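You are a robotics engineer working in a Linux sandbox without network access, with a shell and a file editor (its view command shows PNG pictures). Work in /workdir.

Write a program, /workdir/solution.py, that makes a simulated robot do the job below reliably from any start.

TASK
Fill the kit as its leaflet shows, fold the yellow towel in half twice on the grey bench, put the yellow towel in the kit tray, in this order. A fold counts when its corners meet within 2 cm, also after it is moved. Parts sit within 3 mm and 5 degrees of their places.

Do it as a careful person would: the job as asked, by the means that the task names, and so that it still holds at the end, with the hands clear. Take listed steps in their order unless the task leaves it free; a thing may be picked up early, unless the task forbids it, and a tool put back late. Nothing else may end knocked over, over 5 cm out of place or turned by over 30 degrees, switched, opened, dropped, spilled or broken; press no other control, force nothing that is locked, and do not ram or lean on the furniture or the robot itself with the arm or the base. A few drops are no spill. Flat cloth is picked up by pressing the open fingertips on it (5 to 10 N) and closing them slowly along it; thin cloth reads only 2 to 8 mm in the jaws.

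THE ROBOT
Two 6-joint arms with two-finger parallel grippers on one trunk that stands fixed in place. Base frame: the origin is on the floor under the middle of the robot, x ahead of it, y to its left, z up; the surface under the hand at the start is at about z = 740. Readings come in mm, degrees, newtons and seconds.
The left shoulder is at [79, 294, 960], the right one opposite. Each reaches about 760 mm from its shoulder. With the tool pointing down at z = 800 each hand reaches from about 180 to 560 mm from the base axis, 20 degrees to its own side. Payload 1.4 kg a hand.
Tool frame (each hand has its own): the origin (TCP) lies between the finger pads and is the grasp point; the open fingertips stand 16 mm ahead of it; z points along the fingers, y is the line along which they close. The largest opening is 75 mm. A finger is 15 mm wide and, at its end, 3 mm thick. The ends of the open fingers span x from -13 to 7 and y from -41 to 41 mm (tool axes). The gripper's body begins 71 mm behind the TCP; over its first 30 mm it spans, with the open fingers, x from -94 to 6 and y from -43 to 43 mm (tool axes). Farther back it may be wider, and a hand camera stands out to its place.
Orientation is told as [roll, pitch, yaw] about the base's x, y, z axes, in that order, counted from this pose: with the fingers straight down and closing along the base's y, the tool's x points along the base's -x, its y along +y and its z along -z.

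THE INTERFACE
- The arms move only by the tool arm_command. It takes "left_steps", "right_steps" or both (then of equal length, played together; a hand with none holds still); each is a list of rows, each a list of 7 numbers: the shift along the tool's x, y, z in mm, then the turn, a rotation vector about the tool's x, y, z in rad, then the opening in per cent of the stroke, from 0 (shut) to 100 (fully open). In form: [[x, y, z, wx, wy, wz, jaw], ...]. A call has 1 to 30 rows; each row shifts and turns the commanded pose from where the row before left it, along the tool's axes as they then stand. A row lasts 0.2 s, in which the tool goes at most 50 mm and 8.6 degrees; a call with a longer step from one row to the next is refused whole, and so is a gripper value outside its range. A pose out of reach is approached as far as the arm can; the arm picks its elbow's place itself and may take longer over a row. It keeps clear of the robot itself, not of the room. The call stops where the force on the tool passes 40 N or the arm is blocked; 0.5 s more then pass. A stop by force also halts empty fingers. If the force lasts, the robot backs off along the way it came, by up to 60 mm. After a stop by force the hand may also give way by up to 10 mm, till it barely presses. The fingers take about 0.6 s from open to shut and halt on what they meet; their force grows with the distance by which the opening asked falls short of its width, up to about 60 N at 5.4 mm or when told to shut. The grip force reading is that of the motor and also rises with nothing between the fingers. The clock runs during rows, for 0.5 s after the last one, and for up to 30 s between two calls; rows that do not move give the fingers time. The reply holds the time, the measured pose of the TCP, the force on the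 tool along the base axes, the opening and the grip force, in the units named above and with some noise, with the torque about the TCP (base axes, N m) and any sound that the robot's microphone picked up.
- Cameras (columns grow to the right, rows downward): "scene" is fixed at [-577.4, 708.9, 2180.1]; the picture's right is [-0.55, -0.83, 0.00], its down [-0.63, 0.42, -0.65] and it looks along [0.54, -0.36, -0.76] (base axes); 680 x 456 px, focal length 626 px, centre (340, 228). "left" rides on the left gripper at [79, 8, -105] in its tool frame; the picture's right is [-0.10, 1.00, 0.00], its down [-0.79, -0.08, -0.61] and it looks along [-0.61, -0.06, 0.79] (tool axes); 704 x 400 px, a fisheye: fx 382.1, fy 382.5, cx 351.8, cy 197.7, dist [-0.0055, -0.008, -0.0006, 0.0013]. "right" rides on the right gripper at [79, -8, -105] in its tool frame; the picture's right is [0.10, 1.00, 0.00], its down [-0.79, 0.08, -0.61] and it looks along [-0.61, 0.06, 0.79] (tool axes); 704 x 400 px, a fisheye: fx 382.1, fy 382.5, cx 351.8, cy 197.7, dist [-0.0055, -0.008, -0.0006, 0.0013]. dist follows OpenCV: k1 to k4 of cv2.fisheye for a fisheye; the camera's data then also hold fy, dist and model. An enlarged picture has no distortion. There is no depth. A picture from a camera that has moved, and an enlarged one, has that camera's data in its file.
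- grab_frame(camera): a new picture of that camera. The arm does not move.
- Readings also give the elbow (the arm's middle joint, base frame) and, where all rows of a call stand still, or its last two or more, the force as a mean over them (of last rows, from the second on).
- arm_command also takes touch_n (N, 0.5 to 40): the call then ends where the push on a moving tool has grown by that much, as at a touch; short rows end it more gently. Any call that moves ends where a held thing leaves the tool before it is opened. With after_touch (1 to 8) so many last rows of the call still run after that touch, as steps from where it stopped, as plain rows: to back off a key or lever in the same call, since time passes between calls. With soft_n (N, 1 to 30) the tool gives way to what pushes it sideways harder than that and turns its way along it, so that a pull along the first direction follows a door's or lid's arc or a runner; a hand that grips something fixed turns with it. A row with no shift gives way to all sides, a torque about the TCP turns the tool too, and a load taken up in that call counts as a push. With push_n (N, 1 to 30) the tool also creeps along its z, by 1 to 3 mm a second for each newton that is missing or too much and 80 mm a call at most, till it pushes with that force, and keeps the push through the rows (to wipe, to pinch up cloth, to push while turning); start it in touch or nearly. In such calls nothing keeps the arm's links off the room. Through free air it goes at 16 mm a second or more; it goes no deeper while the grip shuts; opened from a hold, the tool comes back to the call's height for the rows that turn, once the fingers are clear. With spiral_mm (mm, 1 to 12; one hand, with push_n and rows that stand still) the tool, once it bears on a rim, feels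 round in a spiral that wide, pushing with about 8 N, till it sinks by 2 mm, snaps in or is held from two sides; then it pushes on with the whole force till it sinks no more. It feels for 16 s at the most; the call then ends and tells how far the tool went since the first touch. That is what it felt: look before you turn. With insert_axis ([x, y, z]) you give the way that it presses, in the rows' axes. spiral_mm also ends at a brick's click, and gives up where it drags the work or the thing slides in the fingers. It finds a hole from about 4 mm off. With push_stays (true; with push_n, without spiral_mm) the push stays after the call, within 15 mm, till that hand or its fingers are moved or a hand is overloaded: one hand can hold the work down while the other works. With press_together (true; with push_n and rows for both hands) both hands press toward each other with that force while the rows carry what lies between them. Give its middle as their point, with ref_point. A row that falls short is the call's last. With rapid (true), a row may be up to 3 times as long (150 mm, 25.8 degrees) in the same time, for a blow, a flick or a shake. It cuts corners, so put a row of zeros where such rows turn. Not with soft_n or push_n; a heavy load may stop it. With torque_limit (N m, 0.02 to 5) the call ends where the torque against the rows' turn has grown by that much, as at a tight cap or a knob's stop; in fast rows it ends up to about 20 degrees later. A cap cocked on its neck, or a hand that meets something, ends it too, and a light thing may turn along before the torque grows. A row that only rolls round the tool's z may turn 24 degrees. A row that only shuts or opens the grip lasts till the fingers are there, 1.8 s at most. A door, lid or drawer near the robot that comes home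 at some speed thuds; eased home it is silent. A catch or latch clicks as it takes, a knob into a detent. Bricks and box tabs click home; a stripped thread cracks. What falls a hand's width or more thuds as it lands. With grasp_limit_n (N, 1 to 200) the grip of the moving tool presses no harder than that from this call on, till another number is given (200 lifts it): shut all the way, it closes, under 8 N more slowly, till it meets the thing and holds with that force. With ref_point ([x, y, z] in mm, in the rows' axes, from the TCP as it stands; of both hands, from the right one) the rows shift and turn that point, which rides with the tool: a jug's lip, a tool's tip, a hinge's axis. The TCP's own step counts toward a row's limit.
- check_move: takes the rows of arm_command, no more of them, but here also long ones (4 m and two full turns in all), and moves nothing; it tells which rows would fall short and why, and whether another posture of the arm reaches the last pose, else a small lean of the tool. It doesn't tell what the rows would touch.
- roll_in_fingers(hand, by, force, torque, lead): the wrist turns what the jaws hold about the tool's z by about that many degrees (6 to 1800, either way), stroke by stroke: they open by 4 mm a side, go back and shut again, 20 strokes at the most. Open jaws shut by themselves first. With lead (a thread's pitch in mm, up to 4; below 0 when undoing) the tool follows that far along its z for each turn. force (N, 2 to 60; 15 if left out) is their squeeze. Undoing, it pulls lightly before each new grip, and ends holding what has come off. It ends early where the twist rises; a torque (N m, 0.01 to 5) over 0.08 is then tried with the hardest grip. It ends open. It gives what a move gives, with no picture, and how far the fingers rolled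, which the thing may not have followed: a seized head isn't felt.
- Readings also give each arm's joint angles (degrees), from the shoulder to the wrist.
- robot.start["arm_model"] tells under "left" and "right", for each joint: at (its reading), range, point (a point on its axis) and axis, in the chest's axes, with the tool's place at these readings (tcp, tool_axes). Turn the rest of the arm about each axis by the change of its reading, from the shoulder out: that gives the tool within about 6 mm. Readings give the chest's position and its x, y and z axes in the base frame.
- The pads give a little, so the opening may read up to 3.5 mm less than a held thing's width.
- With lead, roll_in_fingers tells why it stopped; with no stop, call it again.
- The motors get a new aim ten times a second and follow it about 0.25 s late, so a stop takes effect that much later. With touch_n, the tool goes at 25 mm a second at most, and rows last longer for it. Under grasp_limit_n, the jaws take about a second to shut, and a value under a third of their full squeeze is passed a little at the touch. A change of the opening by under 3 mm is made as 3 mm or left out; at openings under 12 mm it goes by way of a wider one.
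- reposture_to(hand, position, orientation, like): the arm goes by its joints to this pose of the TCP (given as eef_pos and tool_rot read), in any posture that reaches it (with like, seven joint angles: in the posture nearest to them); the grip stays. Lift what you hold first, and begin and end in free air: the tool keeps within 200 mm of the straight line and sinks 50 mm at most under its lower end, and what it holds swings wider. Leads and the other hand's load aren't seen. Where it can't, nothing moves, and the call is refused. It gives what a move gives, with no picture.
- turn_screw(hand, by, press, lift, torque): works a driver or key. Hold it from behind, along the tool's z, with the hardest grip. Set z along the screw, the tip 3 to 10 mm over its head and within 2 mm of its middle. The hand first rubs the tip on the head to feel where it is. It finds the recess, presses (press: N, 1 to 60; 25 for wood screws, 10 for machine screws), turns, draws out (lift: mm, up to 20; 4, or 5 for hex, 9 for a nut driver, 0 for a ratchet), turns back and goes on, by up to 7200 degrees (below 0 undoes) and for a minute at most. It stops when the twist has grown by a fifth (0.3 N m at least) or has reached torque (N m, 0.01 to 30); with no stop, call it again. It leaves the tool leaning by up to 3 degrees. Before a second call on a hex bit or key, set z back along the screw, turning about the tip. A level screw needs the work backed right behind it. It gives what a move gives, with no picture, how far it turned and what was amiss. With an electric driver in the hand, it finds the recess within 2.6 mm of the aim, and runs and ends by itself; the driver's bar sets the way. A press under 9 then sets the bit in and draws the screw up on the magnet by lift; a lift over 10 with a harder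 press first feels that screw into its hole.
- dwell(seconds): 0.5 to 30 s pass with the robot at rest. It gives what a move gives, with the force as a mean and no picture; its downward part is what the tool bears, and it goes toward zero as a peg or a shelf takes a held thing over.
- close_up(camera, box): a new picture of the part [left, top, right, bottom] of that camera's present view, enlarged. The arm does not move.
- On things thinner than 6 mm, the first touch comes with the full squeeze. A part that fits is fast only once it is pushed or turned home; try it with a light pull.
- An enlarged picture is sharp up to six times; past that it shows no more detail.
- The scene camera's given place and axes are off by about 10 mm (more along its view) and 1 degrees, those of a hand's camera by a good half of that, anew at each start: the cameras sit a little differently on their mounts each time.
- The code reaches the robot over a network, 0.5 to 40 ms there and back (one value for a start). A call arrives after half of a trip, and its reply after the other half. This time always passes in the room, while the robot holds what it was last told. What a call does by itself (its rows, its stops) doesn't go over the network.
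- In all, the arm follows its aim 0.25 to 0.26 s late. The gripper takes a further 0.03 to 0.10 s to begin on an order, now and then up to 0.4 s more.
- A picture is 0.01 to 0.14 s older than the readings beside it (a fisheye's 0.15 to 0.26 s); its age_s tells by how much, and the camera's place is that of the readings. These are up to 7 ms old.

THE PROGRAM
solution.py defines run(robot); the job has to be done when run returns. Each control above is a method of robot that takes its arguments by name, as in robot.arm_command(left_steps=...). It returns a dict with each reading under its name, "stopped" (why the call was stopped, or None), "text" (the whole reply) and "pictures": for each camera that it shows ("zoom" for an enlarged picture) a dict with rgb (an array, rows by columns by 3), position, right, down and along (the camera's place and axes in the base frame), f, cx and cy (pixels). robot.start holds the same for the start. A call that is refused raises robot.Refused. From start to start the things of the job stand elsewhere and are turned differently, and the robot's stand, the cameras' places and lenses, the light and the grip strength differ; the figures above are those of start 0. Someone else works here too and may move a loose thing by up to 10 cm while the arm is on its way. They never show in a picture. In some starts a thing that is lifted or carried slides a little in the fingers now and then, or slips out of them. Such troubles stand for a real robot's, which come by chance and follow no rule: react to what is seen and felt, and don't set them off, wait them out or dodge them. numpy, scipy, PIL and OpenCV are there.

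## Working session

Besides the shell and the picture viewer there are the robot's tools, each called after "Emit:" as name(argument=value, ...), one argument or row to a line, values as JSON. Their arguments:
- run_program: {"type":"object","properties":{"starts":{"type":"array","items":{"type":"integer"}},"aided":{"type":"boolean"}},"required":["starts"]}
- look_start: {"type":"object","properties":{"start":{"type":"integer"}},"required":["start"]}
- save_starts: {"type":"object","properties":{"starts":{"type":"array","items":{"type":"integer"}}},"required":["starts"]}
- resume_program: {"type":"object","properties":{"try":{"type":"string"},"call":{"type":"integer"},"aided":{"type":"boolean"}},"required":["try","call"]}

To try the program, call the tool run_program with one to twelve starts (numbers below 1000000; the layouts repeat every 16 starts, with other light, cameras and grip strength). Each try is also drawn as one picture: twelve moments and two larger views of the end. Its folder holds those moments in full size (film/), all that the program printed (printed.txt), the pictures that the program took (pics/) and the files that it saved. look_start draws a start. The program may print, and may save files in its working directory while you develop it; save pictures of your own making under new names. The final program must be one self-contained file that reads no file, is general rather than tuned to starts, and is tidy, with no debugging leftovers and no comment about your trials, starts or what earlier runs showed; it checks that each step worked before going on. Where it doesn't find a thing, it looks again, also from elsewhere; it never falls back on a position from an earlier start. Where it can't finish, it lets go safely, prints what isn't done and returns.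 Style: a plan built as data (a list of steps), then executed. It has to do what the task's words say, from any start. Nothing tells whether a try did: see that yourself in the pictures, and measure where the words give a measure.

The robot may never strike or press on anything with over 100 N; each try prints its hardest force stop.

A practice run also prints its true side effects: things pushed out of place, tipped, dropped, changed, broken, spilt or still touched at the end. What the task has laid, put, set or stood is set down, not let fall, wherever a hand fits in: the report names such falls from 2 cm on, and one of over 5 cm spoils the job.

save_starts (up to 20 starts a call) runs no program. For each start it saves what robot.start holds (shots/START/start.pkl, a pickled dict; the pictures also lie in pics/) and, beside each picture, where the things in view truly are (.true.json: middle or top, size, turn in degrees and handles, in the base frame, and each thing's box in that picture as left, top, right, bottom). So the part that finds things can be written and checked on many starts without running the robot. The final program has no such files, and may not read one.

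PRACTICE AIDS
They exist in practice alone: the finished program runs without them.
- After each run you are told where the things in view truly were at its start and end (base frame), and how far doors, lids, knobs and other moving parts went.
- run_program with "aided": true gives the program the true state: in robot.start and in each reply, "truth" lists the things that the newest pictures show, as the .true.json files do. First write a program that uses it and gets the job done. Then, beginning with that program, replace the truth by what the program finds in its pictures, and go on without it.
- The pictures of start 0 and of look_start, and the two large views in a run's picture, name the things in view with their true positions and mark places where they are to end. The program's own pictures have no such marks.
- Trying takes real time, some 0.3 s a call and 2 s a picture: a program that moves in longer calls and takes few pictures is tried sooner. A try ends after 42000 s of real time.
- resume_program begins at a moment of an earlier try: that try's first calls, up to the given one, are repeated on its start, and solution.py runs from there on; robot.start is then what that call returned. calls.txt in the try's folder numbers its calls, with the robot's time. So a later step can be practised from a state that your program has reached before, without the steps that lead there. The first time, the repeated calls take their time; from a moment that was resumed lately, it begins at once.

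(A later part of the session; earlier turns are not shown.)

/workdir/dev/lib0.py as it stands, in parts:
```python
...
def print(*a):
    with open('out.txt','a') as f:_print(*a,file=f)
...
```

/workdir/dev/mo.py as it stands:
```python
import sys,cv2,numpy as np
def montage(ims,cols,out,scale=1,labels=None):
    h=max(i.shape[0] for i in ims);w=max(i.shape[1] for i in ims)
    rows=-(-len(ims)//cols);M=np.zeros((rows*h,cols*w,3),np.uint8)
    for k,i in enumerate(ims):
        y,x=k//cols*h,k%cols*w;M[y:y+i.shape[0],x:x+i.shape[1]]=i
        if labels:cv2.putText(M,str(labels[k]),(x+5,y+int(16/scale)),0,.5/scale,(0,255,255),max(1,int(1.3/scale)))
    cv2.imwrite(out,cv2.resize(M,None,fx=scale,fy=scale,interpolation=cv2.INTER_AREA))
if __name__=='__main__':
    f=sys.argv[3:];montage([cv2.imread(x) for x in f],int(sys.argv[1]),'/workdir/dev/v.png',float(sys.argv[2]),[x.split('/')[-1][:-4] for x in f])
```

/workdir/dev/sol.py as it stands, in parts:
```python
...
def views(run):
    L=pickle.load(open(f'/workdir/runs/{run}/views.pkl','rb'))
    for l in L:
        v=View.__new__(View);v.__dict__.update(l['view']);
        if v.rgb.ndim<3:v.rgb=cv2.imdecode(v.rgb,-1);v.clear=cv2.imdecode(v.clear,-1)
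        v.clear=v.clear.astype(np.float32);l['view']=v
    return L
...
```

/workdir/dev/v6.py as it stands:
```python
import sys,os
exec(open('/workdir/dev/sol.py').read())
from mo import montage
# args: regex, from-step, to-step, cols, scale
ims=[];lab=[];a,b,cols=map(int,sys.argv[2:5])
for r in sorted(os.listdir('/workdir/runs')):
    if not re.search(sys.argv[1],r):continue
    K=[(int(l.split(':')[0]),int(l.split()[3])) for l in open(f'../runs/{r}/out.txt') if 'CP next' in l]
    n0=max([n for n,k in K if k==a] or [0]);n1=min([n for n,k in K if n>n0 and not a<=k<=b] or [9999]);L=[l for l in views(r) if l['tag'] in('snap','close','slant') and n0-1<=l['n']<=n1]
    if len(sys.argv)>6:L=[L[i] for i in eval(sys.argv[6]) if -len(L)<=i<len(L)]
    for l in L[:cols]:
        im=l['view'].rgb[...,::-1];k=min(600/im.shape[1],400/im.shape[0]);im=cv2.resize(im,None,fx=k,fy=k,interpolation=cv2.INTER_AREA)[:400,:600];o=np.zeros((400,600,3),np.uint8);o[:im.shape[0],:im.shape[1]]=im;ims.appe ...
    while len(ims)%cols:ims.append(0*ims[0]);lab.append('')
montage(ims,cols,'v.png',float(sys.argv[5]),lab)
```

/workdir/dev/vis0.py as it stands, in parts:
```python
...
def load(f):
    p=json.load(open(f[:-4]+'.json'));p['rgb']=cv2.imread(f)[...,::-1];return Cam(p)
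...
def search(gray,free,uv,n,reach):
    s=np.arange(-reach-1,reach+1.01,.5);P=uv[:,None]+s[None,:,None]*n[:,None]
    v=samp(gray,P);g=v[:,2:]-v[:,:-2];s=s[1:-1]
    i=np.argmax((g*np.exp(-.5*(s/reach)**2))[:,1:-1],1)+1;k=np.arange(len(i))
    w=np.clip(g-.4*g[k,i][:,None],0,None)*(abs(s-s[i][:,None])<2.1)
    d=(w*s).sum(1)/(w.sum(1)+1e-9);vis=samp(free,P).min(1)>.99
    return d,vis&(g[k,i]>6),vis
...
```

View /workdir/dev/v.png

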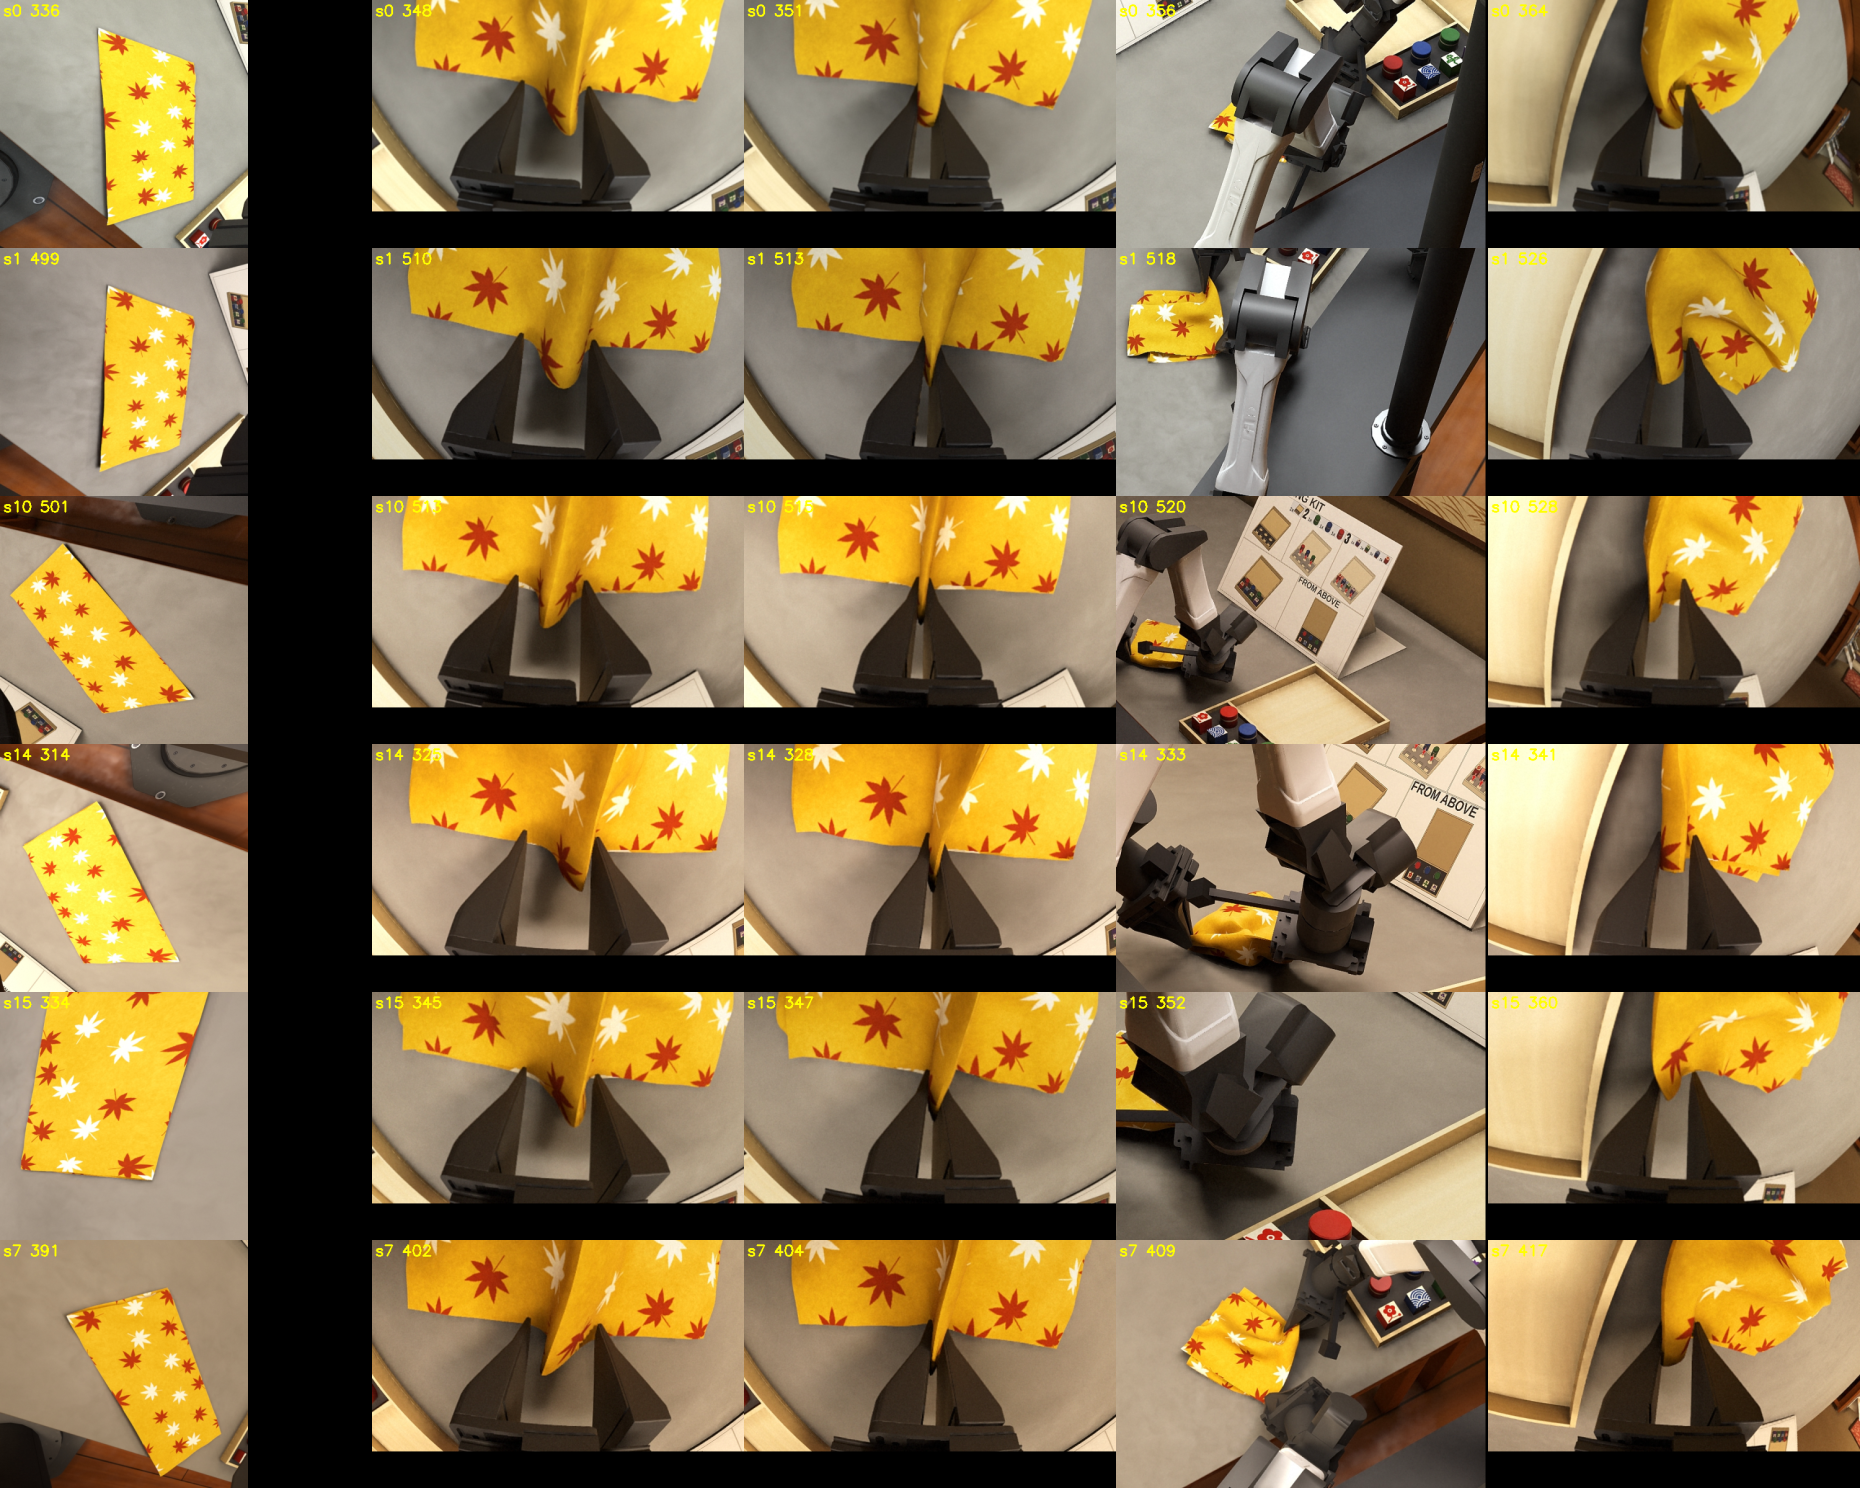

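```bash
cd /workdir/dev && python3 v6.py '^149_start(0|1|3|7|1[0-5])$' 16 19 4 0.6 | tail -3; python3 - <<'EOF'
import cv2,numpy as np
im=cv2.imread('/workdir/dev/v.png');h=im.shape[0]//2
cv2.imwrite('/workdir/dev/v1.png',im[:h]);cv2.imwrite('/workdir/dev/v2.png',im[h:])
EOF
```

```text
(no output)
```

View /workdir/dev/v1.png

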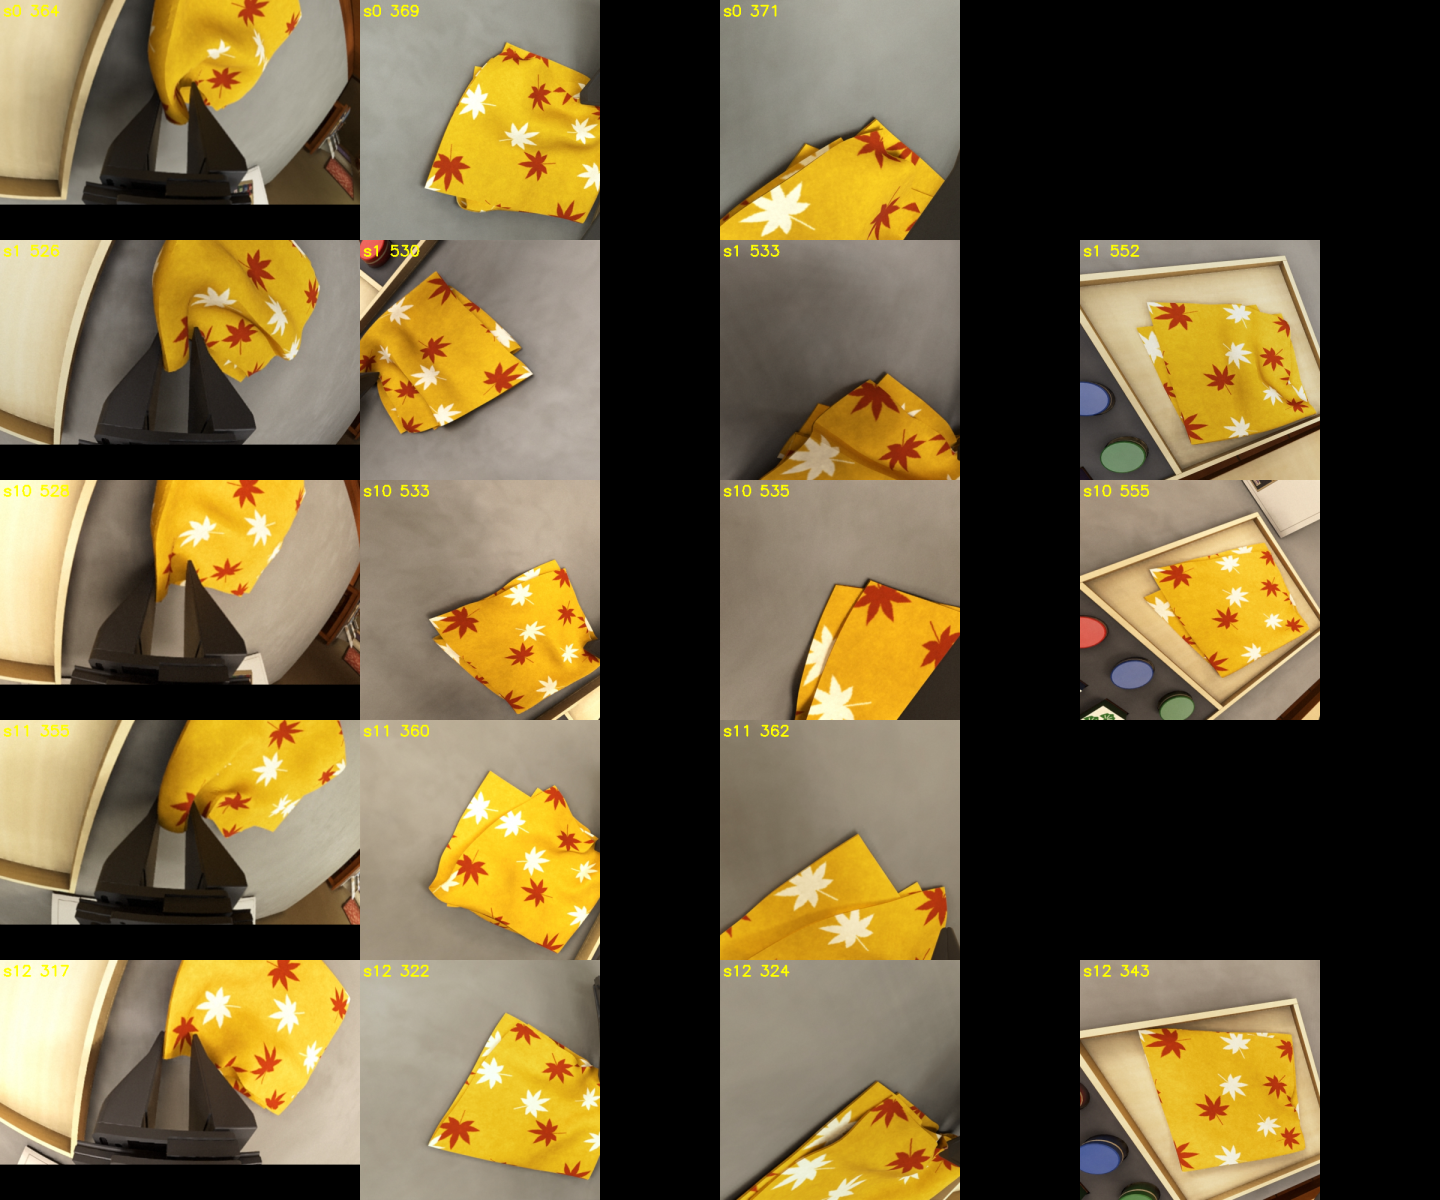

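```bash
cd /workdir/dev && cat > u8.py <<'EOF'
import os,re,sys,pickle,numpy as np
for r in sorted(os.listdir('../runs')):
    if not re.search(sys.argv[1],r):continue
    L=open(f'../runs/{r}/out.txt').read().split('\n')
    I=[i for i,l in enumerate(L) if ': ridge' in l]
    if not I:continue
    g=lambda s:np.array(eval(re.findall(r'\[\[[-\d,\[\]]*\]\]$',s.strip())[0]),float)
    f1=[l for l in L[:I[-1]] if ' F1 ' in l]
    P=g(f1[-1]);o=[np.argmax(P[:,:2]@d) for d in((1,-1),(-1,-1),(-1,1),(1,1))]
    n=int(L[I[-1]].split(':')[0]);V=[v for v in pickle.load(open(f'../runs/{r}/views.pkl','rb')) if v['n']>n+1]
    def show(c,a):
        c=np.array(c,float)[o];a=np.radians(a);c[:,:2]=(c[:,:2]-c[:,:2].mean(0))@np.array([[np.cos(a),-np.sin(a)],[np.sin(a),np.cos(a)]]);return ' '.join('(%3d%4d)'%tuple(p[:2]) for p in c)
    print(r,L[I[-1]].split()[2],'lifted',' '.join('(%3d%4d%4d)'%tuple(p) for p in g(L[I[-1]+1])[o]) if 'lifted' in L[I[-1]+1] else '')
    for name,v,a in(('laid',V[0],42),('turn',[v for v in V if v['hand']=='right'][0],86),('end ',V[-1],90)):print('    ',name,show(v['truth']['yellow towel']['own_corners'],a))
EOF
python3 u8.py ^149
```

```text
149_start0 9.6 lifted (-18 -92  58) (-17 -93  50) (-15 -56  39) (-14 -67  59)
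     laid (-12 -14) ( 13   9) ( 12  17) (-14 -12)
     turn ( -5 -18) ( 11  14) (  5  20) (-11 -16)
     end  ( -7 -18) ( 12  14) (  6  20) (-12 -16)
149_start1 4.1 lifted (-16 -51  37) ( -4 -61  52) (  3 -78  52) (  9 -79  45)
     laid ( 15  20) (  0  -1) ( -6  -3) ( -7 -15)
     turn ( 15  20) ( -1  -4) ( -6  -2) ( -7 -13)
     end  ( 16  20) (-12 -11) ( -2  -1) (  0  -8)
149_start10 4.4 lifted ( 46 -82  44) ( 59 -85  62) ( 12 -63  39) ( 14 -64  38)
     laid (  8 -20) ( -8 -25) ( -7  24) (  7  21)
     turn ( 12 -19) ( -2 -26) (-12  22) (  3  23)
     end  (  6 -12) ( -7 -12) ( -6  11) (  7  13)
149_start11 9.0 lifted ( 10 -75  30) ( 16 -94  94) (-30 -77  46) (  8 -70  34)
     laid ( 32   3) (-30 -13) (-32   1) ( 29   8)
     turn ( 31  10) (-29 -21) (-30  -4) ( 27  15)
     end  ( 32   8) (-30 -19) (-30  -2) ( 28  13)
149_start12 5.8 lifted ( 34 -69  34) ( 41 -66  46) (  3 -62  37) ( 23 -64  35)
     laid ( 13  -2) ( -1   2) ( -8   0) ( -3   0)
     turn ( 12  -2) (  0   0) ( -9   0) ( -3   0)
     end  (  6  -2) ( -2   0) ( -4   2) (  0   0)
149_start13 4.6 lifted ( 10 -63  30) ( 15 -74  60) (-12 -62  39) ( -1 -48  31)
     laid ( 13   0) ( -9 -11) ( -7  -1) (  3  12)
     turn ( 15   2) ( -4  -8) (-10  -6) (  0  11)
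     end  ( 12   0) (-10  -5) ( -7  -7) (  4  14)
149_start14 4.3 lifted ( 16 -45  34) ( 39 -42  54) ( 14 -59  49) ( 15 -46  38)
     laid ( 19  11) ( -2  -1) (-20 -10) (  4   0)
     turn ( 13  11) (  1   9) (-16 -19) (  2  -2)
     end  ( 10   3) (  2  11) (-15 -11) (  2  -3)
149_start15 4.9 lifted (-29 -83  62) ( -1 -54  57) (-11 -43  36) (-23 -72  74)
     laid ( -6  -1) (  6   3) ( 16  17) (-16 -19)
     turn ( -3  -3) (  4   4) ( 10  21) (-10 -22)
     end  ( -4  -3) (  4   4) ( 11  20) (-12 -21)
149_start3 4.3 lifted (  4 -52  21) ( 10 -64  47) (-12 -60  34) (  0 -53  25)
     laid (  6  -7) ( -2   0) ( -3   7) (  0   0)
     turn (  8  -6) ( -7  -1) ( -2   7) (  1   0)
     end  (  8  -5) ( -5  -2) ( -6   6) (  2   2)
149_start4 0.0 lifted Traceback (most recent call last):
  File "/workdir/dev/u8.py", line 14, in <module>
    for name,v,a in(('laid',V[0],42),('turn',[v for v in V if v['hand']=='right'][0],86),('end ',V[-1],90)):print('    ',name,show(v['truth']['yellow towel']['own_corners'],a))
                            ~^^^
IndexError: list index out of range
```

View /workdir/dev/v2.png

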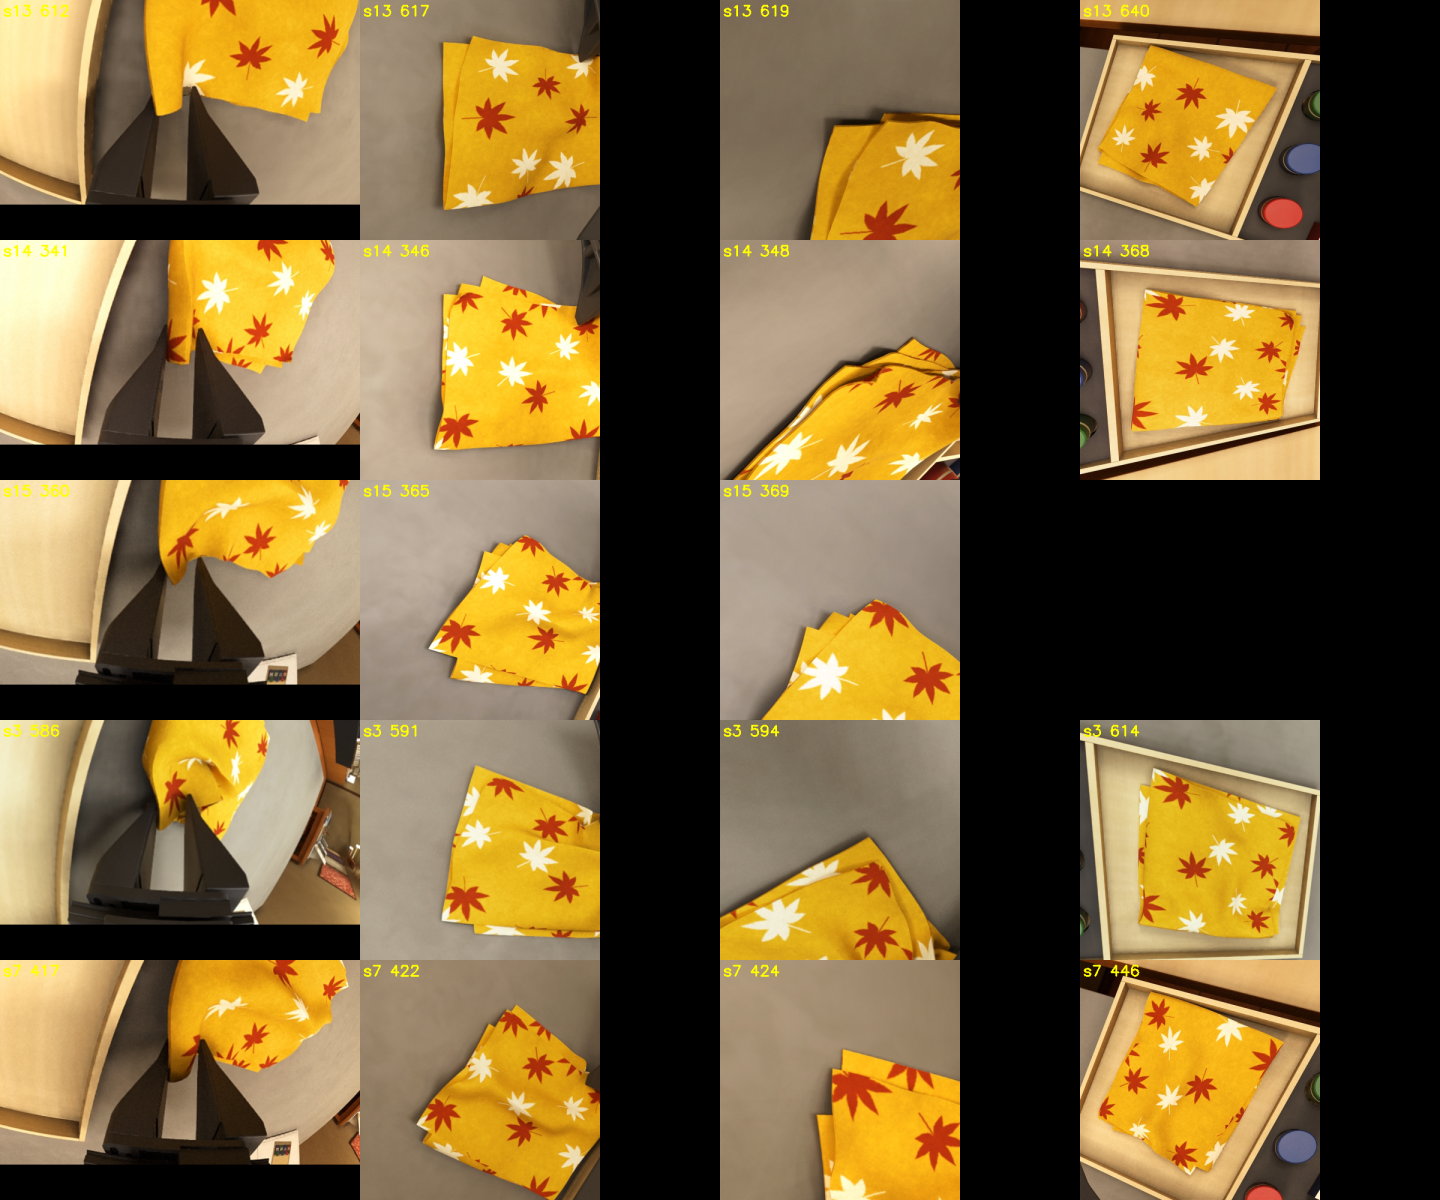

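```bash
cd /workdir; python3 sm.py '^1[2-4][0-9]' 2>/dev/null | grep F2 | sed -E 's/^([0-9]+_start[0-9]+).*(F1@[0-9]+\([^)]*\))/\1 \2/; s/<<[^>]*>>/!/g; s/@[0-9]+//g; s/[0-9]+x[0-9]+\/[0-9]+ //g' | cut -c1-90 | paste - - | column -t -s$'\t' | cut -c1-170
```

```text
bash: column: command not found
```

```bash
cd /workdir && python3 sm.py '^1[0-4][0-9]' 2>/dev/null | grep F2 | sed -E 's/^([0-9]+_start[0-9]+).*(F1@[0-9]+\([^)]*\))/\1 \2/; s/<<[^>]*>>/!/g; s/@[0-9]+//g; s/[0-9]+x[0-9]+\/[0-9]+ //g; s/_start/s/' | cut -c1-80 | paste - - ; for r in $(ls runs | grep -E '^1[1-4]'); do awk -v r=$r '/: ridge/{w=$3;f=1} f&&/ laid /{printf "%s w%s %s | ", r,w,$NF; f=0}' runs/$r/out.txt 2>/dev/null; done | sed 's/_start/s/g; s/\[\[[^ ]*\]\]/BIG/g'
```

```text
107s0 14(e31) F2(e33) 17(e32) t399	130s0 F2(e13) 17(e12) t343
131s10 .27 T .54 H233 .78 H232 .81 12(e7,53) 14(e37) F2(e30) 17(e31) t1067	131s14 .24 T .46 H271 .28 T .58 .97 12(e6,11) 14(e57) ! .26 U T .47 H271 .62 H26
134s0 .26 T .32 T .34 H251 .64 H236 .95 H243 .86 H246 .87 H244 ! .84 H256 .95 H2	134s10 .27 T .57 H259 .67 H222 .95 H242 .99 12(e3,5) Rb 14(e26) F2(e44) 17(e44) 
136s0 .27 T .34 T .51 H245 .47 x H209 .46 H261 .45 H275 .34 H276 ! .45 H224 .54 	136s11 .26 T .66 H237 .76 x H247 .76 H243 .91 H249 .99 12(e9,13) 14(e32) ! .26 T
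136s15 .25 T .58 H228 .86 H250 .82 H244 .85 H253 .81 H247 .77 H249 ! .96 12(e4,2	136s6 .25 T .77 H243 .81 H238 .94 H241 .9 x H266 .82 H247 .87 H249 ! .96 H244 .8
136s7 .23 T .58 H234 .89 H242 .96 12(e4,4) 14(e11) F2(e12) 17(e10) t1010	139s12 F1(e5,6) F2(e41) ! t979
144s12 F2(-e25) TRAY(e21) t403	145s12 F2(e23) TRAY(e18) ! t553
146s1 F1(e5,21) F2(e3,114) ! .28 T .36 H220 .81 H226 .76 SSSSS! .96 H234 .74 SSS	147s0 F1(e3,8) F2(e26) TRAY(e14) t2198
147s11 F1(e9,35) F2(e31) TRAY(e16) t1690	147s14 F1(e4,5) x F2(e55) TRAY(e52) ! t2543
147s7 F1(e4,21) F2(e37) ! t1337	149s0 F1(e3,16) F2(e41) ! t1256
149s1 F1(e3,8) F2(e41) TRAY(e42) t2075	149s10 F1(e3,7) F2(e50) TRAY(e31) t1636
149s11 F1(e9,19) F2(e7,17) ! t1137	149s12 F1(e3,4) F2(e22) TRAY(e12) t1177
149s13 F1(e2,12) F2(e29) TRAY(e27) t2717	149s14 F1(e6,16) F2(e43) TRAY(e33) t1295
149s15 F1(e2,24) F2(e49) Ra Ra Ra ! Ra t1215	149s3 F1(e3,4) F2(e18) TRAY(e20) t1967
149s7 F1(e4,4) F2(e34) TRAY(e30) ! t1551	
136s0 w4.7 37 | 136s1 w5.8 18 | 136s10 w14.5 53 | 136s11 w4.8 32 | 136s11 w4.8 16 | 136s15 w5.0 31 | 136s6 w5.3 14 | 136s7 w5.7 11 | 137s0 w5.0 BIG | 137s1 w4.6 26 | 137s10 w4.6 37 | 137s11 w6.9 46 | 137s12 w12.2 BIG | 137s12 w14.6 64 | 137s13 w5.3 64 | 137s14 w5.5 32 | 137s15 w4.9 32 | 137s4 w4.6 26 | 137s6 w12.3 46 | 139s12 w5.8 38 | 141s12 w4.2 45 | 143s12 w4.9 -11] | 144s12 w4.8 19 | 145s12 w4.8 23 | 146s1 w2.8 BIG | 147s0 w4.7 31 | 147s11 w5.1 29 | 147s14 w4.3 47 | 147s7 w4.4 37 | 149s0 w9.6 41 | 149s1 w4.1 43 | 149s10 w4.4 50 | 149s11 w9.0 66 | 149s12 w5.8 21 | 149s13 w4.6 28 | 149s14 w4.3 46 | 149s15 w4.9 49 | 149s3 w4.3 19 | 149s7 w5.2 43 | 
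```

```bash
cd /workdir && cat src/a_base.py
```

```text
"""Fill the printing kit, fold the yellow towel twice and lay it in the kit tray.

Lengths are in mm. Places are given in the bench frame: its origin lies on the bench under the
middle of the tray as first found, x points to the tray's empty bay, y to the left and z up.
"""
import copy
import itertools
import re
from collections import Counter
from dataclasses import dataclass
from typing import Callable

import cv2
import numpy as np
from scipy import ndimage
from scipy.optimize import least_squares, linear_sum_assignment
from scipy.spatial.transform import Rotation

HANDS = ("left", "right")
BENCH_HEIGHT = 740.0
STROKE = 75.0
FINGERTIP = 16.0
LONGEST_ROW = (49.0, 8.4)
UP = np.array([0.0, 0.0, 1.0])
FINGERS_DOWN = np.diag([-1.0, 1.0, -1.0])


class Failure(Exception):
    """A step that could not be done."""


# ---------------------------------------------------------------- geometry

def turn(vector):
    return Rotation.from_rotvec(vector).as_matrix()


def turn_vector(matrix):
    return Rotation.from_matrix(matrix).as_rotvec()


def yawed(degrees):
    return turn(np.radians(degrees) * UP)


def pose(position, axes=np.eye(3)):
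    result = np.zeros(np.broadcast_shapes(np.shape(position)[:-1], axes.shape[:-2]) + (4, 4))
    result[..., :3, :3], result[..., :3, 3], result[..., 3, 3] = axes, position, 1
    return result


def twist(values):
    """The pose made of a shift and a rotation vector in degrees."""
    return pose(values[:3], turn(np.radians(values[3:])))


def inverse(frame):
    return np.linalg.inv(frame)


def apply(frame, points):
    return np.asarray(points, float) @ frame[:3, :3].T + frame[:3, 3]


def apply_each(frames, points):
    return points @ np.swapaxes(frames[..., :3, :3], -1, -2) + frames[..., None, :3, 3]


def shifted(frame, shift):
    return pose(shift) @ frame


def at_height(frame, z):
    return shifted(frame, (z - frame[2, 3]) * UP)


def blend(first, second, share):
    axes = first[:3, :3] @ turn(share * turn_vector(first[:3, :3].T @ second[:3, :3]))
    return pose(first[:3, 3] + share * (second[:3, 3] - first[:3, 3]), axes)


def gap(first, second):
    """Distance and angle (degrees) between two poses."""
    step = inverse(first) @ second
    return length(step[:3, 3]), np.degrees(length(turn_vector(step[:3, :3])))


def length(vector):
    return np.linalg.norm(vector, axis=-1)


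def unit(vector):
    return vector / (length(vector)[..., None] + 1e-12)


def outside(*excesses):
    """Distance from a box, given how far a point lies beyond each pair of its faces."""
    excess = np.stack(np.broadcast_arrays(*excesses), -1)
    return length(np.maximum(excess, 0)) + np.minimum(excess.max(-1), 0)


def left_of(vector):
    return np.stack([-vector[..., 1], vector[..., 0]], -1)


def heading(vector):
    return np.degrees(np.arctan2(vector[..., 1], vector[..., 0]))


def toward(degrees):
    return np.stack([np.cos(np.radians(degrees)), np.sin(np.radians(degrees))], -1)


def wrapped(degrees, period=360):
    return (degrees + period / 2) % period - period / 2


def raised(xy, z=0.0):
    xy = np.asarray(xy, float)[..., :2]
    return np.concatenate([xy, np.full(xy.shape[:-1] + (1,), z)], -1)


def levelled(frame):
    """The frame as it would stand upright on the bench."""
    return pose(raised(frame[:3, 3]), yawed(heading(frame[:3, 0])))


def grid(low, high, step):
    xs, ys = (np.arange(a, b + step / 2, step) for a, b in zip(low, high))
    return np.stack(np.meshgrid(xs, ys, indexing="ij"), -1)


def hand_axes(yaw, lean=0.0, roll=0.0):
    """Fingers down, closing across `yaw`; they lean toward `yaw` and roll toward its left."""
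    angles = np.stack(np.broadcast_arrays(yaw, roll, np.negative(lean)), -1)
    return Rotation.from_euler("ZXY", angles, degrees=True).as_matrix() @ FINGERS_DOWN


# ---------------------------------------------------------------- cameras

def sample(image, pixels):
    pixels = np.asarray(pixels, np.float32)
    rows = pixels.reshape(-1, 1, 2) if pixels.ndim == 2 else pixels
    values = cv2.remap(image, rows[..., 0], rows[..., 1], cv2.INTER_LINEAR)
    return values[:, 0] if pixels.ndim == 2 else values


def gripper_hulls(opening, back=58):
    """Corner points of both fingers and of their rail, in the tool frame."""
    inner = opening / 2
    finger = np.array([[7, inner, 16], [7, inner + 3, 16], [-13, inner, 16], [-13, inner + 3, 16],
                       [7, inner, -52], [7, inner + 28, -52], [-back, inner, -52], [-back, inner + 28, -52]])
    half = max(inner + 28, 45)
    rail = np.array(list(itertools.product((7, -94), np.linspace(-half, half, 5), (-56, -100))))
    return [finger, finger * [1, -1, 1], rail]


class View:
    """A picture with its lens and its camera's pose."""

    def __init__(self, picture, frame=None):
        axes = np.array([picture["right"], picture["down"], picture["along"]]).T
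        self.read_frame = pose(picture["position"], turn(turn_vector(axes)))
        self.frame = self.read_frame if frame is None else frame
        self.rgb = np.asarray(picture["rgb"], np.uint8)
        self.size = np.array(self.rgb.shape[1::-1])
        self.focal = np.array([picture["f"], picture.get("fy", picture["f"])])
        self.centre = np.array([picture["cx"], picture["cy"]]) - 0.5
        self.fisheye = np.r_[picture["dist"][::-1], 1] if picture.get("model") == "fisheye" else None
        self.clear = np.ones(self.rgb.shape[:2], np.float32)

    @property
    def eye(self):
        return self.frame[:3, 3]

    def pixels(self, local):
        """Pixels of points given in the camera's own axes."""
        if self.fisheye is None:
            return local[..., :2] / np.maximum(local[..., 2:], 1.0) * self.focal + self.centre
        angle = np.arctan2(length(local[..., :2]), local[..., 2])[..., None]
        return unit(local[..., :2]) * angle * np.polyval(self.fisheye, angle ** 2) * self.focal + self.centre

    def project(self, points):
        return self.pixels(apply(inverse(self.frame), points))

    def rays(self, pixels):
        flat = (np.asarray(pixels, float) - self.centre) / self.focal
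        radius = length(flat)[..., None]
        angle = np.arctan(radius)
        for _ in range(0 if self.fisheye is None else 6):
            angle = radius / np.polyval(self.fisheye, angle ** 2)
        return np.concatenate([unit(flat) * np.sin(angle), np.cos(angle)], -1) @ self.frame[:3, :3].T

    def onto(self, pixels, z):
        rays = self.rays(pixels)
        return self.eye + rays * (z - self.eye[2]) / np.minimum(rays[..., 2:], -1e-3)

    def hide(self, points, margin):
        """Mark the outline of these points as hidden."""
        hull = cv2.convexHull(np.clip(self.project(points), -9000, 9000).astype(np.int32))
        cv2.fillConvexPoly(self.clear, hull, 0)
        cv2.polylines(self.clear, [hull], True, 0, max(1, int(2 * margin)))

    def colours(self, points):
        """The colour seen at each point, and whether the point is in plain view."""
        pixels = self.project(points)
        return sample(self.rgb, pixels), sample(self.clear, pixels) > 0.99


# ---------------------------------------------------------------- arms

class Arm:
    """Kinematics of one arm, with the errors of its readings as learnt from its camera.

    Angles are those of the six moving joints in radians, counted from a straight, level arm.
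    """

    JOINTS = [0, 1, 3, 4, 5, 6]
    # Expected size of the errors: stand (mm, degrees), joints 2 to 6, camera mount, sag.
    ERROR_SIZE = np.array([60, 60, 4, 0.5, 0.5, 10, 0.5, 0.7, 3, 3, 3, 6, 6, 6, 0.5, 0.5, 0.5,
                           0.4, 0.4, 0.4, 0.3])
    USUAL_SAG = np.array([0.4, -0.2, 0.9, 0.4])
    STIFFNESS = np.array([80, 80, 80, 10, 10, 10]) * 1000.0
    FRICTION = np.radians([0.15, 0.4, 0.35, 0.28, 0.1, 0.2])
    # Balls (tool frame x, y, z, radius) that the robot keeps off its own body.
    GUARD = np.array([[x, side * y, z, radius] for side in (-1, 1) for x, y, z, radius in (
        (-9, 3, 4, 32), (-80, 27, -65, 27), (-5, 35, -58, 21), (-94, 18, -97, 8),
        (91, 9, -127, 12), (-45, 0, -168, 35))])
    # Radii of the same balls, of the wrist's two motors and of the arm behind them, that the two arms keep apart.
    BALL_RADII = np.array([15, 9, 9, 12, 17, 43] * 2 + [55, 53] + [40] * 4 + [55] * 3)

    def __init__(self, hand, start):
        model = start["arm_model"][hand]
        chest = np.array(start["chest position"])
        points = np.array(model["point"])[self.JOINTS] + chest
        tool = pose(model["tcp"] + chest, turn(turn_vector(np.array(model["tool_axes"]).T)))
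        wrist = points[5] + tool[:3, 2] * ((points[4] - points[5]) @ tool[:3, 2])
        self.hand = hand
        self.pivot = raised(points[0], points[1][2])
        self.links = length(np.diff([self.pivot, *points[1:4], wrist], axis=0))
        self.wrist = apply(inverse(tool), wrist)
        mirrored = -np.sign(model["axis"][0][2])
        travel = np.radians(np.array(model["range"]).T - model["at"])[:, self.JOINTS]
        self.limits = self.inverse_kinematics(tool) + np.sort(travel * [mirrored, 1, 1, 1, mirrored, mirrored], 0)
        self.lens = View(start["pictures"][hand])
        self.jaw = STROKE
        self.note(start)
        self.forget_command()
        self.read_mount = inverse(self.read_tool) @ self.lens.read_frame
        self.rough_stand = pose(-BENCH_HEIGHT * UP)
        self.set_errors(np.zeros(len(self.ERROR_SIZE)))
        self.calibrated = False

    def note(self, reply):
        if self.hand + "_eef_pos" in reply:
            axes = Rotation.from_euler("xyz", reply[self.hand + "_tool_rot"], degrees=True).as_matrix()
            self.read_tool = pose(reply[self.hand + "_eef_pos"], axes @ FINGERS_DOWN)
            self.width, self.squeeze = reply[self.hand + "_width"], reply[self.hand + "_grip_force"]

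    def forget_command(self):
        self.command, self.lead = self.read_tool, np.zeros(6)

    def rows_through(self, tools, openings):
        """Command rows through these poses, one each; every joint is led by as much as friction holds it back."""
        commands, last = [self.command], self.inverse_kinematics(self.command) - self.lead
        for angles in self.allowed(self.angles_for(np.array(tools))):
            self.lead, last = np.clip(self.lead + 4 * (angles - last), -self.FRICTION, self.FRICTION), angles
            command = self.forward_kinematics(angles + self.lead)
            commands.append(blend(commands[-1], command, 1 / max(1, *np.divide(gap(commands[-1], command), LONGEST_ROW))))
        self.command = commands[-1]
        steps = inverse(commands[:-1]) @ commands[1:]
        jaws = np.broadcast_to(openings, len(tools)) * 100 / STROKE
        rows = np.c_[steps[:, :3, 3], turn_vector(steps[:, :3, :3]), np.clip(jaws, 0, 100)]
        return np.where(abs(rows) < 1e-8, 0, rows)

    def set_errors(self, errors):
        self.errors = errors
        self.stand = self.rough_stand @ pose(self.pivot) @ twist(errors[:6]) @ pose(-self.pivot)
        self.offsets = np.radians(np.r_[0, errors[6:11]])
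        self.mount = self.read_mount @ twist(errors[11:17])
        self.sag = np.radians(self.USUAL_SAG + errors[17:])

    def inverse_kinematics(self, tool):
        wrist = tool[..., :3, :3] @ self.wrist + tool[..., :3, 3] - self.pivot
        azimuth = np.arctan2(wrist[..., 1], wrist[..., 0])
        axes = turn(-azimuth[..., None] * UP) @ tool[..., :3, :3] @ FINGERS_DOWN
        pitch = np.arctan2(axes[..., 0, 2], axes[..., 2, 2]) + np.pi / 2
        offset, upper, fore, hand = self.links
        out = length(wrist[..., :2]) - offset - hand * np.cos(pitch)
        down = -wrist[..., 2] - hand * np.sin(pitch)
        elbow = np.arccos(np.clip((out ** 2 + down ** 2 - upper ** 2 - fore ** 2) / (2 * upper * fore), -1, 1))
        shoulder = np.arctan2(down, out) - np.arctan2(fore * np.sin(elbow), upper + fore * np.cos(elbow))
        return np.stack([-azimuth, shoulder, elbow, pitch - shoulder - elbow,
                         -np.arcsin(np.clip(axes[..., 1, 2], -1, 1)),
                         np.arctan2(axes[..., 1, 0], axes[..., 1, 1])], -1)

    def forward_kinematics(self, angles):
        slopes = np.cumsum(angles[..., 1:4], -1)
        out, down = self.links[0] + np.cos(slopes) @ self.links[1:], np.sin(slopes) @ self.links[1:]
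        wrist = np.stack([out * np.cos(angles[..., 0]), -out * np.sin(angles[..., 0]), -down], -1)
        hand = Rotation.from_euler("YXZ", np.concatenate([slopes[..., 2:] - np.pi / 2, angles[..., 4:]], -1))
        axes = turn(-angles[..., :1] * UP) @ hand.as_matrix() @ FINGERS_DOWN
        return pose(self.pivot + wrist - axes @ self.wrist, axes)

    def deviation(self, angles):
        """True joint angles less the read ones."""
        levers = np.cos(np.cumsum(angles[..., 1:4], -1))
        side, pitch = angles[..., 4], angles[..., 1:4].sum(-1)
        loads = np.stack([levers @ [1, 0.7, 0.3] - 1, levers[..., 1:] @ [1, 0.4] - 1,
                          levers[..., 2] * (0.4 + 0.6 * np.cos(side)), -np.sin(side) * np.sin(pitch)], -1)
        result = np.zeros_like(angles) + self.offsets
        result[..., 1:5] += self.sag * loads
        return result

    def true_pose(self, read_tool):
        angles = self.inverse_kinematics(read_tool)
        return self.stand @ self.forward_kinematics(angles + self.deviation(angles))

    def angles_for(self, tool):
        """The joint readings at which the tool truly has this pose."""
        angles = self.inverse_kinematics(inverse(self.stand) @ tool)
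        return angles - self.deviation(angles - self.deviation(angles))

    def allowed(self, angles):
        """The nearest angles that keep off the joints' ends and off a stretched elbow."""
        return np.clip(angles, self.limits[0] + np.radians([1, 1, 22, 1, 1, 1]), self.limits[1] - np.radians(1))

    def slack(self, tool):
        """Degrees left to the nearest joint limit or to a stretched elbow; negative out of reach."""
        angles = self.angles_for(np.asarray(tool))
        room = np.minimum(angles - self.limits[0], self.limits[1] - angles).min(-1)
        return np.degrees(np.minimum(room, angles[..., 2] - np.radians(16)))

    def body_room(self, tool):
        """Distance of the hand from the robot's own platform, shoulders and mast."""
        x, y, z = np.moveaxis(apply_each(inverse(self.stand) @ tool, self.GUARD[:, :3]), -1, 0)
        platform = outside(x - 158, abs(y) - 432, abs(z - 828) - 33)
        shoulders = outside(np.hypot(x - 60, abs(y) - 300) - 55, abs(z - 920) - 60)
        return (np.min([platform, shoulders, np.hypot(x, y) - 60], 0) - self.GUARD[:, 3]).min(-1)

    def balls(self, tools):
        """The middles of the balls that cover the hand and the arm, for each tool pose."""
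        angles = self.angles_for(tools)
        slopes = np.cumsum(angles[:, 1:4], -1)
        slopes = np.c_[slopes, slopes[:, 2] - np.pi / 2]
        stations = np.subtract.outer([4, 2.15, 1.8, 1.6, 1.4, 1.2, 1, 0.75, 0.5], np.arange(4))
        links = (np.r_[self.links[1:], 64] * np.clip(stations, 0, 1)).T
        out, down = self.links[0] + np.cos(slopes) @ links, np.sin(slopes) @ links
        forearm = np.stack([out * np.cos(angles[:, :1]), -out * np.sin(angles[:, :1]), -down], -1)
        return np.concatenate([apply_each(tools, self.GUARD[:, :3]), apply(self.stand, self.pivot + forearm)], 1)

    def preloaded(self, tool, force):
        """The pose to aim at so that the fingertips, held at `tool`, exert this force."""
        angles = self.angles_for(tool)
        tips = self.true_pose(self.forward_kinematics(angles + 1e-4 * np.eye(7, 6))) @ [0, 0, FINGERTIP, 1]
        torques = (tips[:6, :3] - tips[6, :3]) @ force / 1e-4
        return self.true_pose(self.forward_kinematics(angles + torques / self.STIFFNESS))

    @property
    def tool(self):
        return self.true_pose(self.read_tool)

    @property
    def aim(self):
        """Where the tool was last sent."""
        return self.true_pose(self.forward_kinematics(self.inverse_kinematics(self.command) - self.lead))

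    @property
    def shoulder(self):
        return apply(self.stand, self.pivot)

    def bearing(self, point):
        return heading(np.asarray(point)[..., :2] - self.shoulder[:2])

    def outline(self, opening):
        """Points on the outside of the hand and its camera, in the tool frame."""
        camera = self.mount[:3, 3] + np.array(list(itertools.product((-18, 22), (-20, 20), (-24, 8))))
        wrist = self.wrist + np.array(list(itertools.product((-55, 55), (-55, 55), (0,))))
        return np.vstack(gripper_hulls(opening) + [camera, wrist])

    def joint_path(self, tools):
        """Poses a row apart that lead through these poses with the joints turning evenly."""
        corners = self.allowed(self.angles_for(np.array(tools)))
        angles = np.vstack([np.linspace(*ends, 200) for ends in zip(corners, corners[1:])])
        fine = self.true_pose(self.forward_kinematics(angles))
        steps = inverse(fine[:-1]) @ fine[1:]
        effort = np.cumsum(np.maximum(length(steps[:, :3, 3]) / 38, length(turn_vector(steps[:, :3, :3])) / 0.11))
        return fine[1:][np.searchsorted(effort, np.linspace(0, effort[-1], int(effort[-1]) + 2)[1:])]

    def calibrate(self, sightings):
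        """Fit the errors to pairs of read and true camera poses; returns each pair's misfit."""
        read, true = (np.array(frames) for frames in zip(*sightings))
        if len(sightings) == 1:
            self.rough_stand = levelled(true[0]) @ inverse(levelled(read[0])) @ pose(-BENCH_HEIGHT * UP)
        ahead = pose([0, 0, 220])

        def misfits(errors):
            self.set_errors(errors)
            off = inverse(true @ ahead) @ self.true_pose(read @ inverse(self.read_mount)) @ self.mount @ ahead
            return np.c_[off[:, :3, 3] / 0.5, np.degrees(turn_vector(off[:, :3, :3])) / 0.15]

        def residuals(errors):
            return np.r_[misfits(errors).ravel(), errors / self.ERROR_SIZE]

        best = least_squares(residuals, self.errors, x_scale=self.ERROR_SIZE, method="lm", ftol=1e-4)
        return np.sqrt(np.mean(misfits(best.x) ** 2, 1))


def arms_apart(first, second):
    """The room between two arms, each given with its tool poses, for every pair of poses."""
    ones, others = (arm.balls(tools) for arm, tools in (first, second))
    distances = length(ones[:, None, :, None] - others[:, None])
    return (distances - np.add.outer(Arm.BALL_RADII, Arm.BALL_RADII)).min((2, 3))


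class Rig:
    """Moves the arms and takes pictures, all in the bench frame."""

    def __init__(self, robot):
        self.robot = robot
        self.left, self.right = self.arms = [Arm(hand, robot.start) for hand in HANDS]

    def other(self, arm):
        return self.right if arm is self.left else self.left

    def call(self, control, **arguments):
        reply = getattr(self.robot, control)(**arguments)
        for arm in self.arms:
            arm.note(reply)
        return reply

    def play(self, rows, **options):
        """Send rows for one or both arms; returns why they were stopped, if they were."""
        steps = {arm.hand + "_steps": values.tolist() for arm, values in rows.items()}
        reply = self.call("arm_command", **steps, **options)
        for arm, values in rows.items():
            arm.jaw = values[-1, 6] * STROKE / 100
        for arm in self.arms:
            if reply["stopped"] or f"{arm.hand} hand out of reach" in reply["text"]:
                arm.forget_command()
        return reply["stopped"]

    def follow(self, paths, openings=None, **options):
        """Take each arm through its poses, a row each; cloth that brushes off the fingers does not end the move."""
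        done, count = 0, max(map(len, paths.values()))
        jaws = openings or {arm: [arm.jaw] * count for arm in paths}
        while done < count:
            part = slice(done, done + 30)
            stopped = self.play({arm: arm.rows_through(paths[arm][part], jaws[arm][part]) for arm in paths}, **options)
            loss = re.search(r"row (\d+).*left the tool", stopped or "")
            if stopped and not loss:
                return
            done += max(int(loss[1]) - 1, 1) if loss else 30

    def move(self, paths, step=39.0, rest=0, **options):
        """Take each arm in straight lines through its poses, the arms keeping time."""
        corners = {arm: [arm.aim, *path] for arm, path in paths.items()}
        fine = {arm: [] for arm in paths}
        for k in range(max(map(len, paths.values()))):
            spans = np.array([gap(*path[k:k + 2]) for path in corners.values()])
            count = max(1, int(np.ceil((spans / [step, 6.5]).max())))
            for arm, path in corners.items():
                fine[arm] += [blend(*path[k:k + 2], (i + 1) / count) for i in range(count)]
        self.follow({arm: path + path[-1:] * rest for arm, path in fine.items()}, **options)

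    def settle(self, goals, tolerance=1.5, tries=3):
        """Make up for what friction leaves undone."""
        for _ in range(tries):
            misses = {arm: (goal - arm.tool)[:3, 3] for arm, goal in goals.items()}
            SETTLE.append(round(float(max(map(length, misses.values()))), 1))
            if max(map(length, misses.values())) <= tolerance:
                return
            self.move({arm: [shifted(arm.aim, 0.7 * miss)] for arm, miss in misses.items()}, step=3, rest=1)

    def set_jaws(self, openings, **options):
        self.play({arm: np.array([[0] * 6 + [100 * openings[arm] / STROKE]] * 2) for arm in openings}, **options)

    def bear_down(self, arms, newtons):
        """Press on what the hands touch with this force."""
        self.move({arm: [arm.preloaded(arm.tool, -newtons * UP)] for arm in arms}, step=6, rest=1)

    def look(self, arm, at=None):
        """A picture from the hand's camera, enlarged round the points `at` if given."""
        if at is None:
            picture = self.call("grab_frame", camera=arm.hand)["pictures"][arm.hand]
        else:
            pixels = arm.lens.pixels(apply(inverse(arm.tool @ arm.mount), at))
            low = np.clip(pixels.min(0), 0, arm.lens.size - 40)
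            high = np.clip(pixels.max(0), low + 40, arm.lens.size)
            box = [int(value) for value in (*low, *high)]
            picture = self.call("close_up", camera=arm.hand, box=box)["pictures"]["zoom"]
        view = View(picture)
        view.frame = arm.tool @ arm.mount @ inverse(arm.read_tool @ arm.read_mount) @ view.read_frame
        for hull in gripper_hulls(arm.width):
            view.hide(apply(arm.tool, hull), view.focal[0] * (0.02 if arm.calibrated else 0.06))
        return view
```

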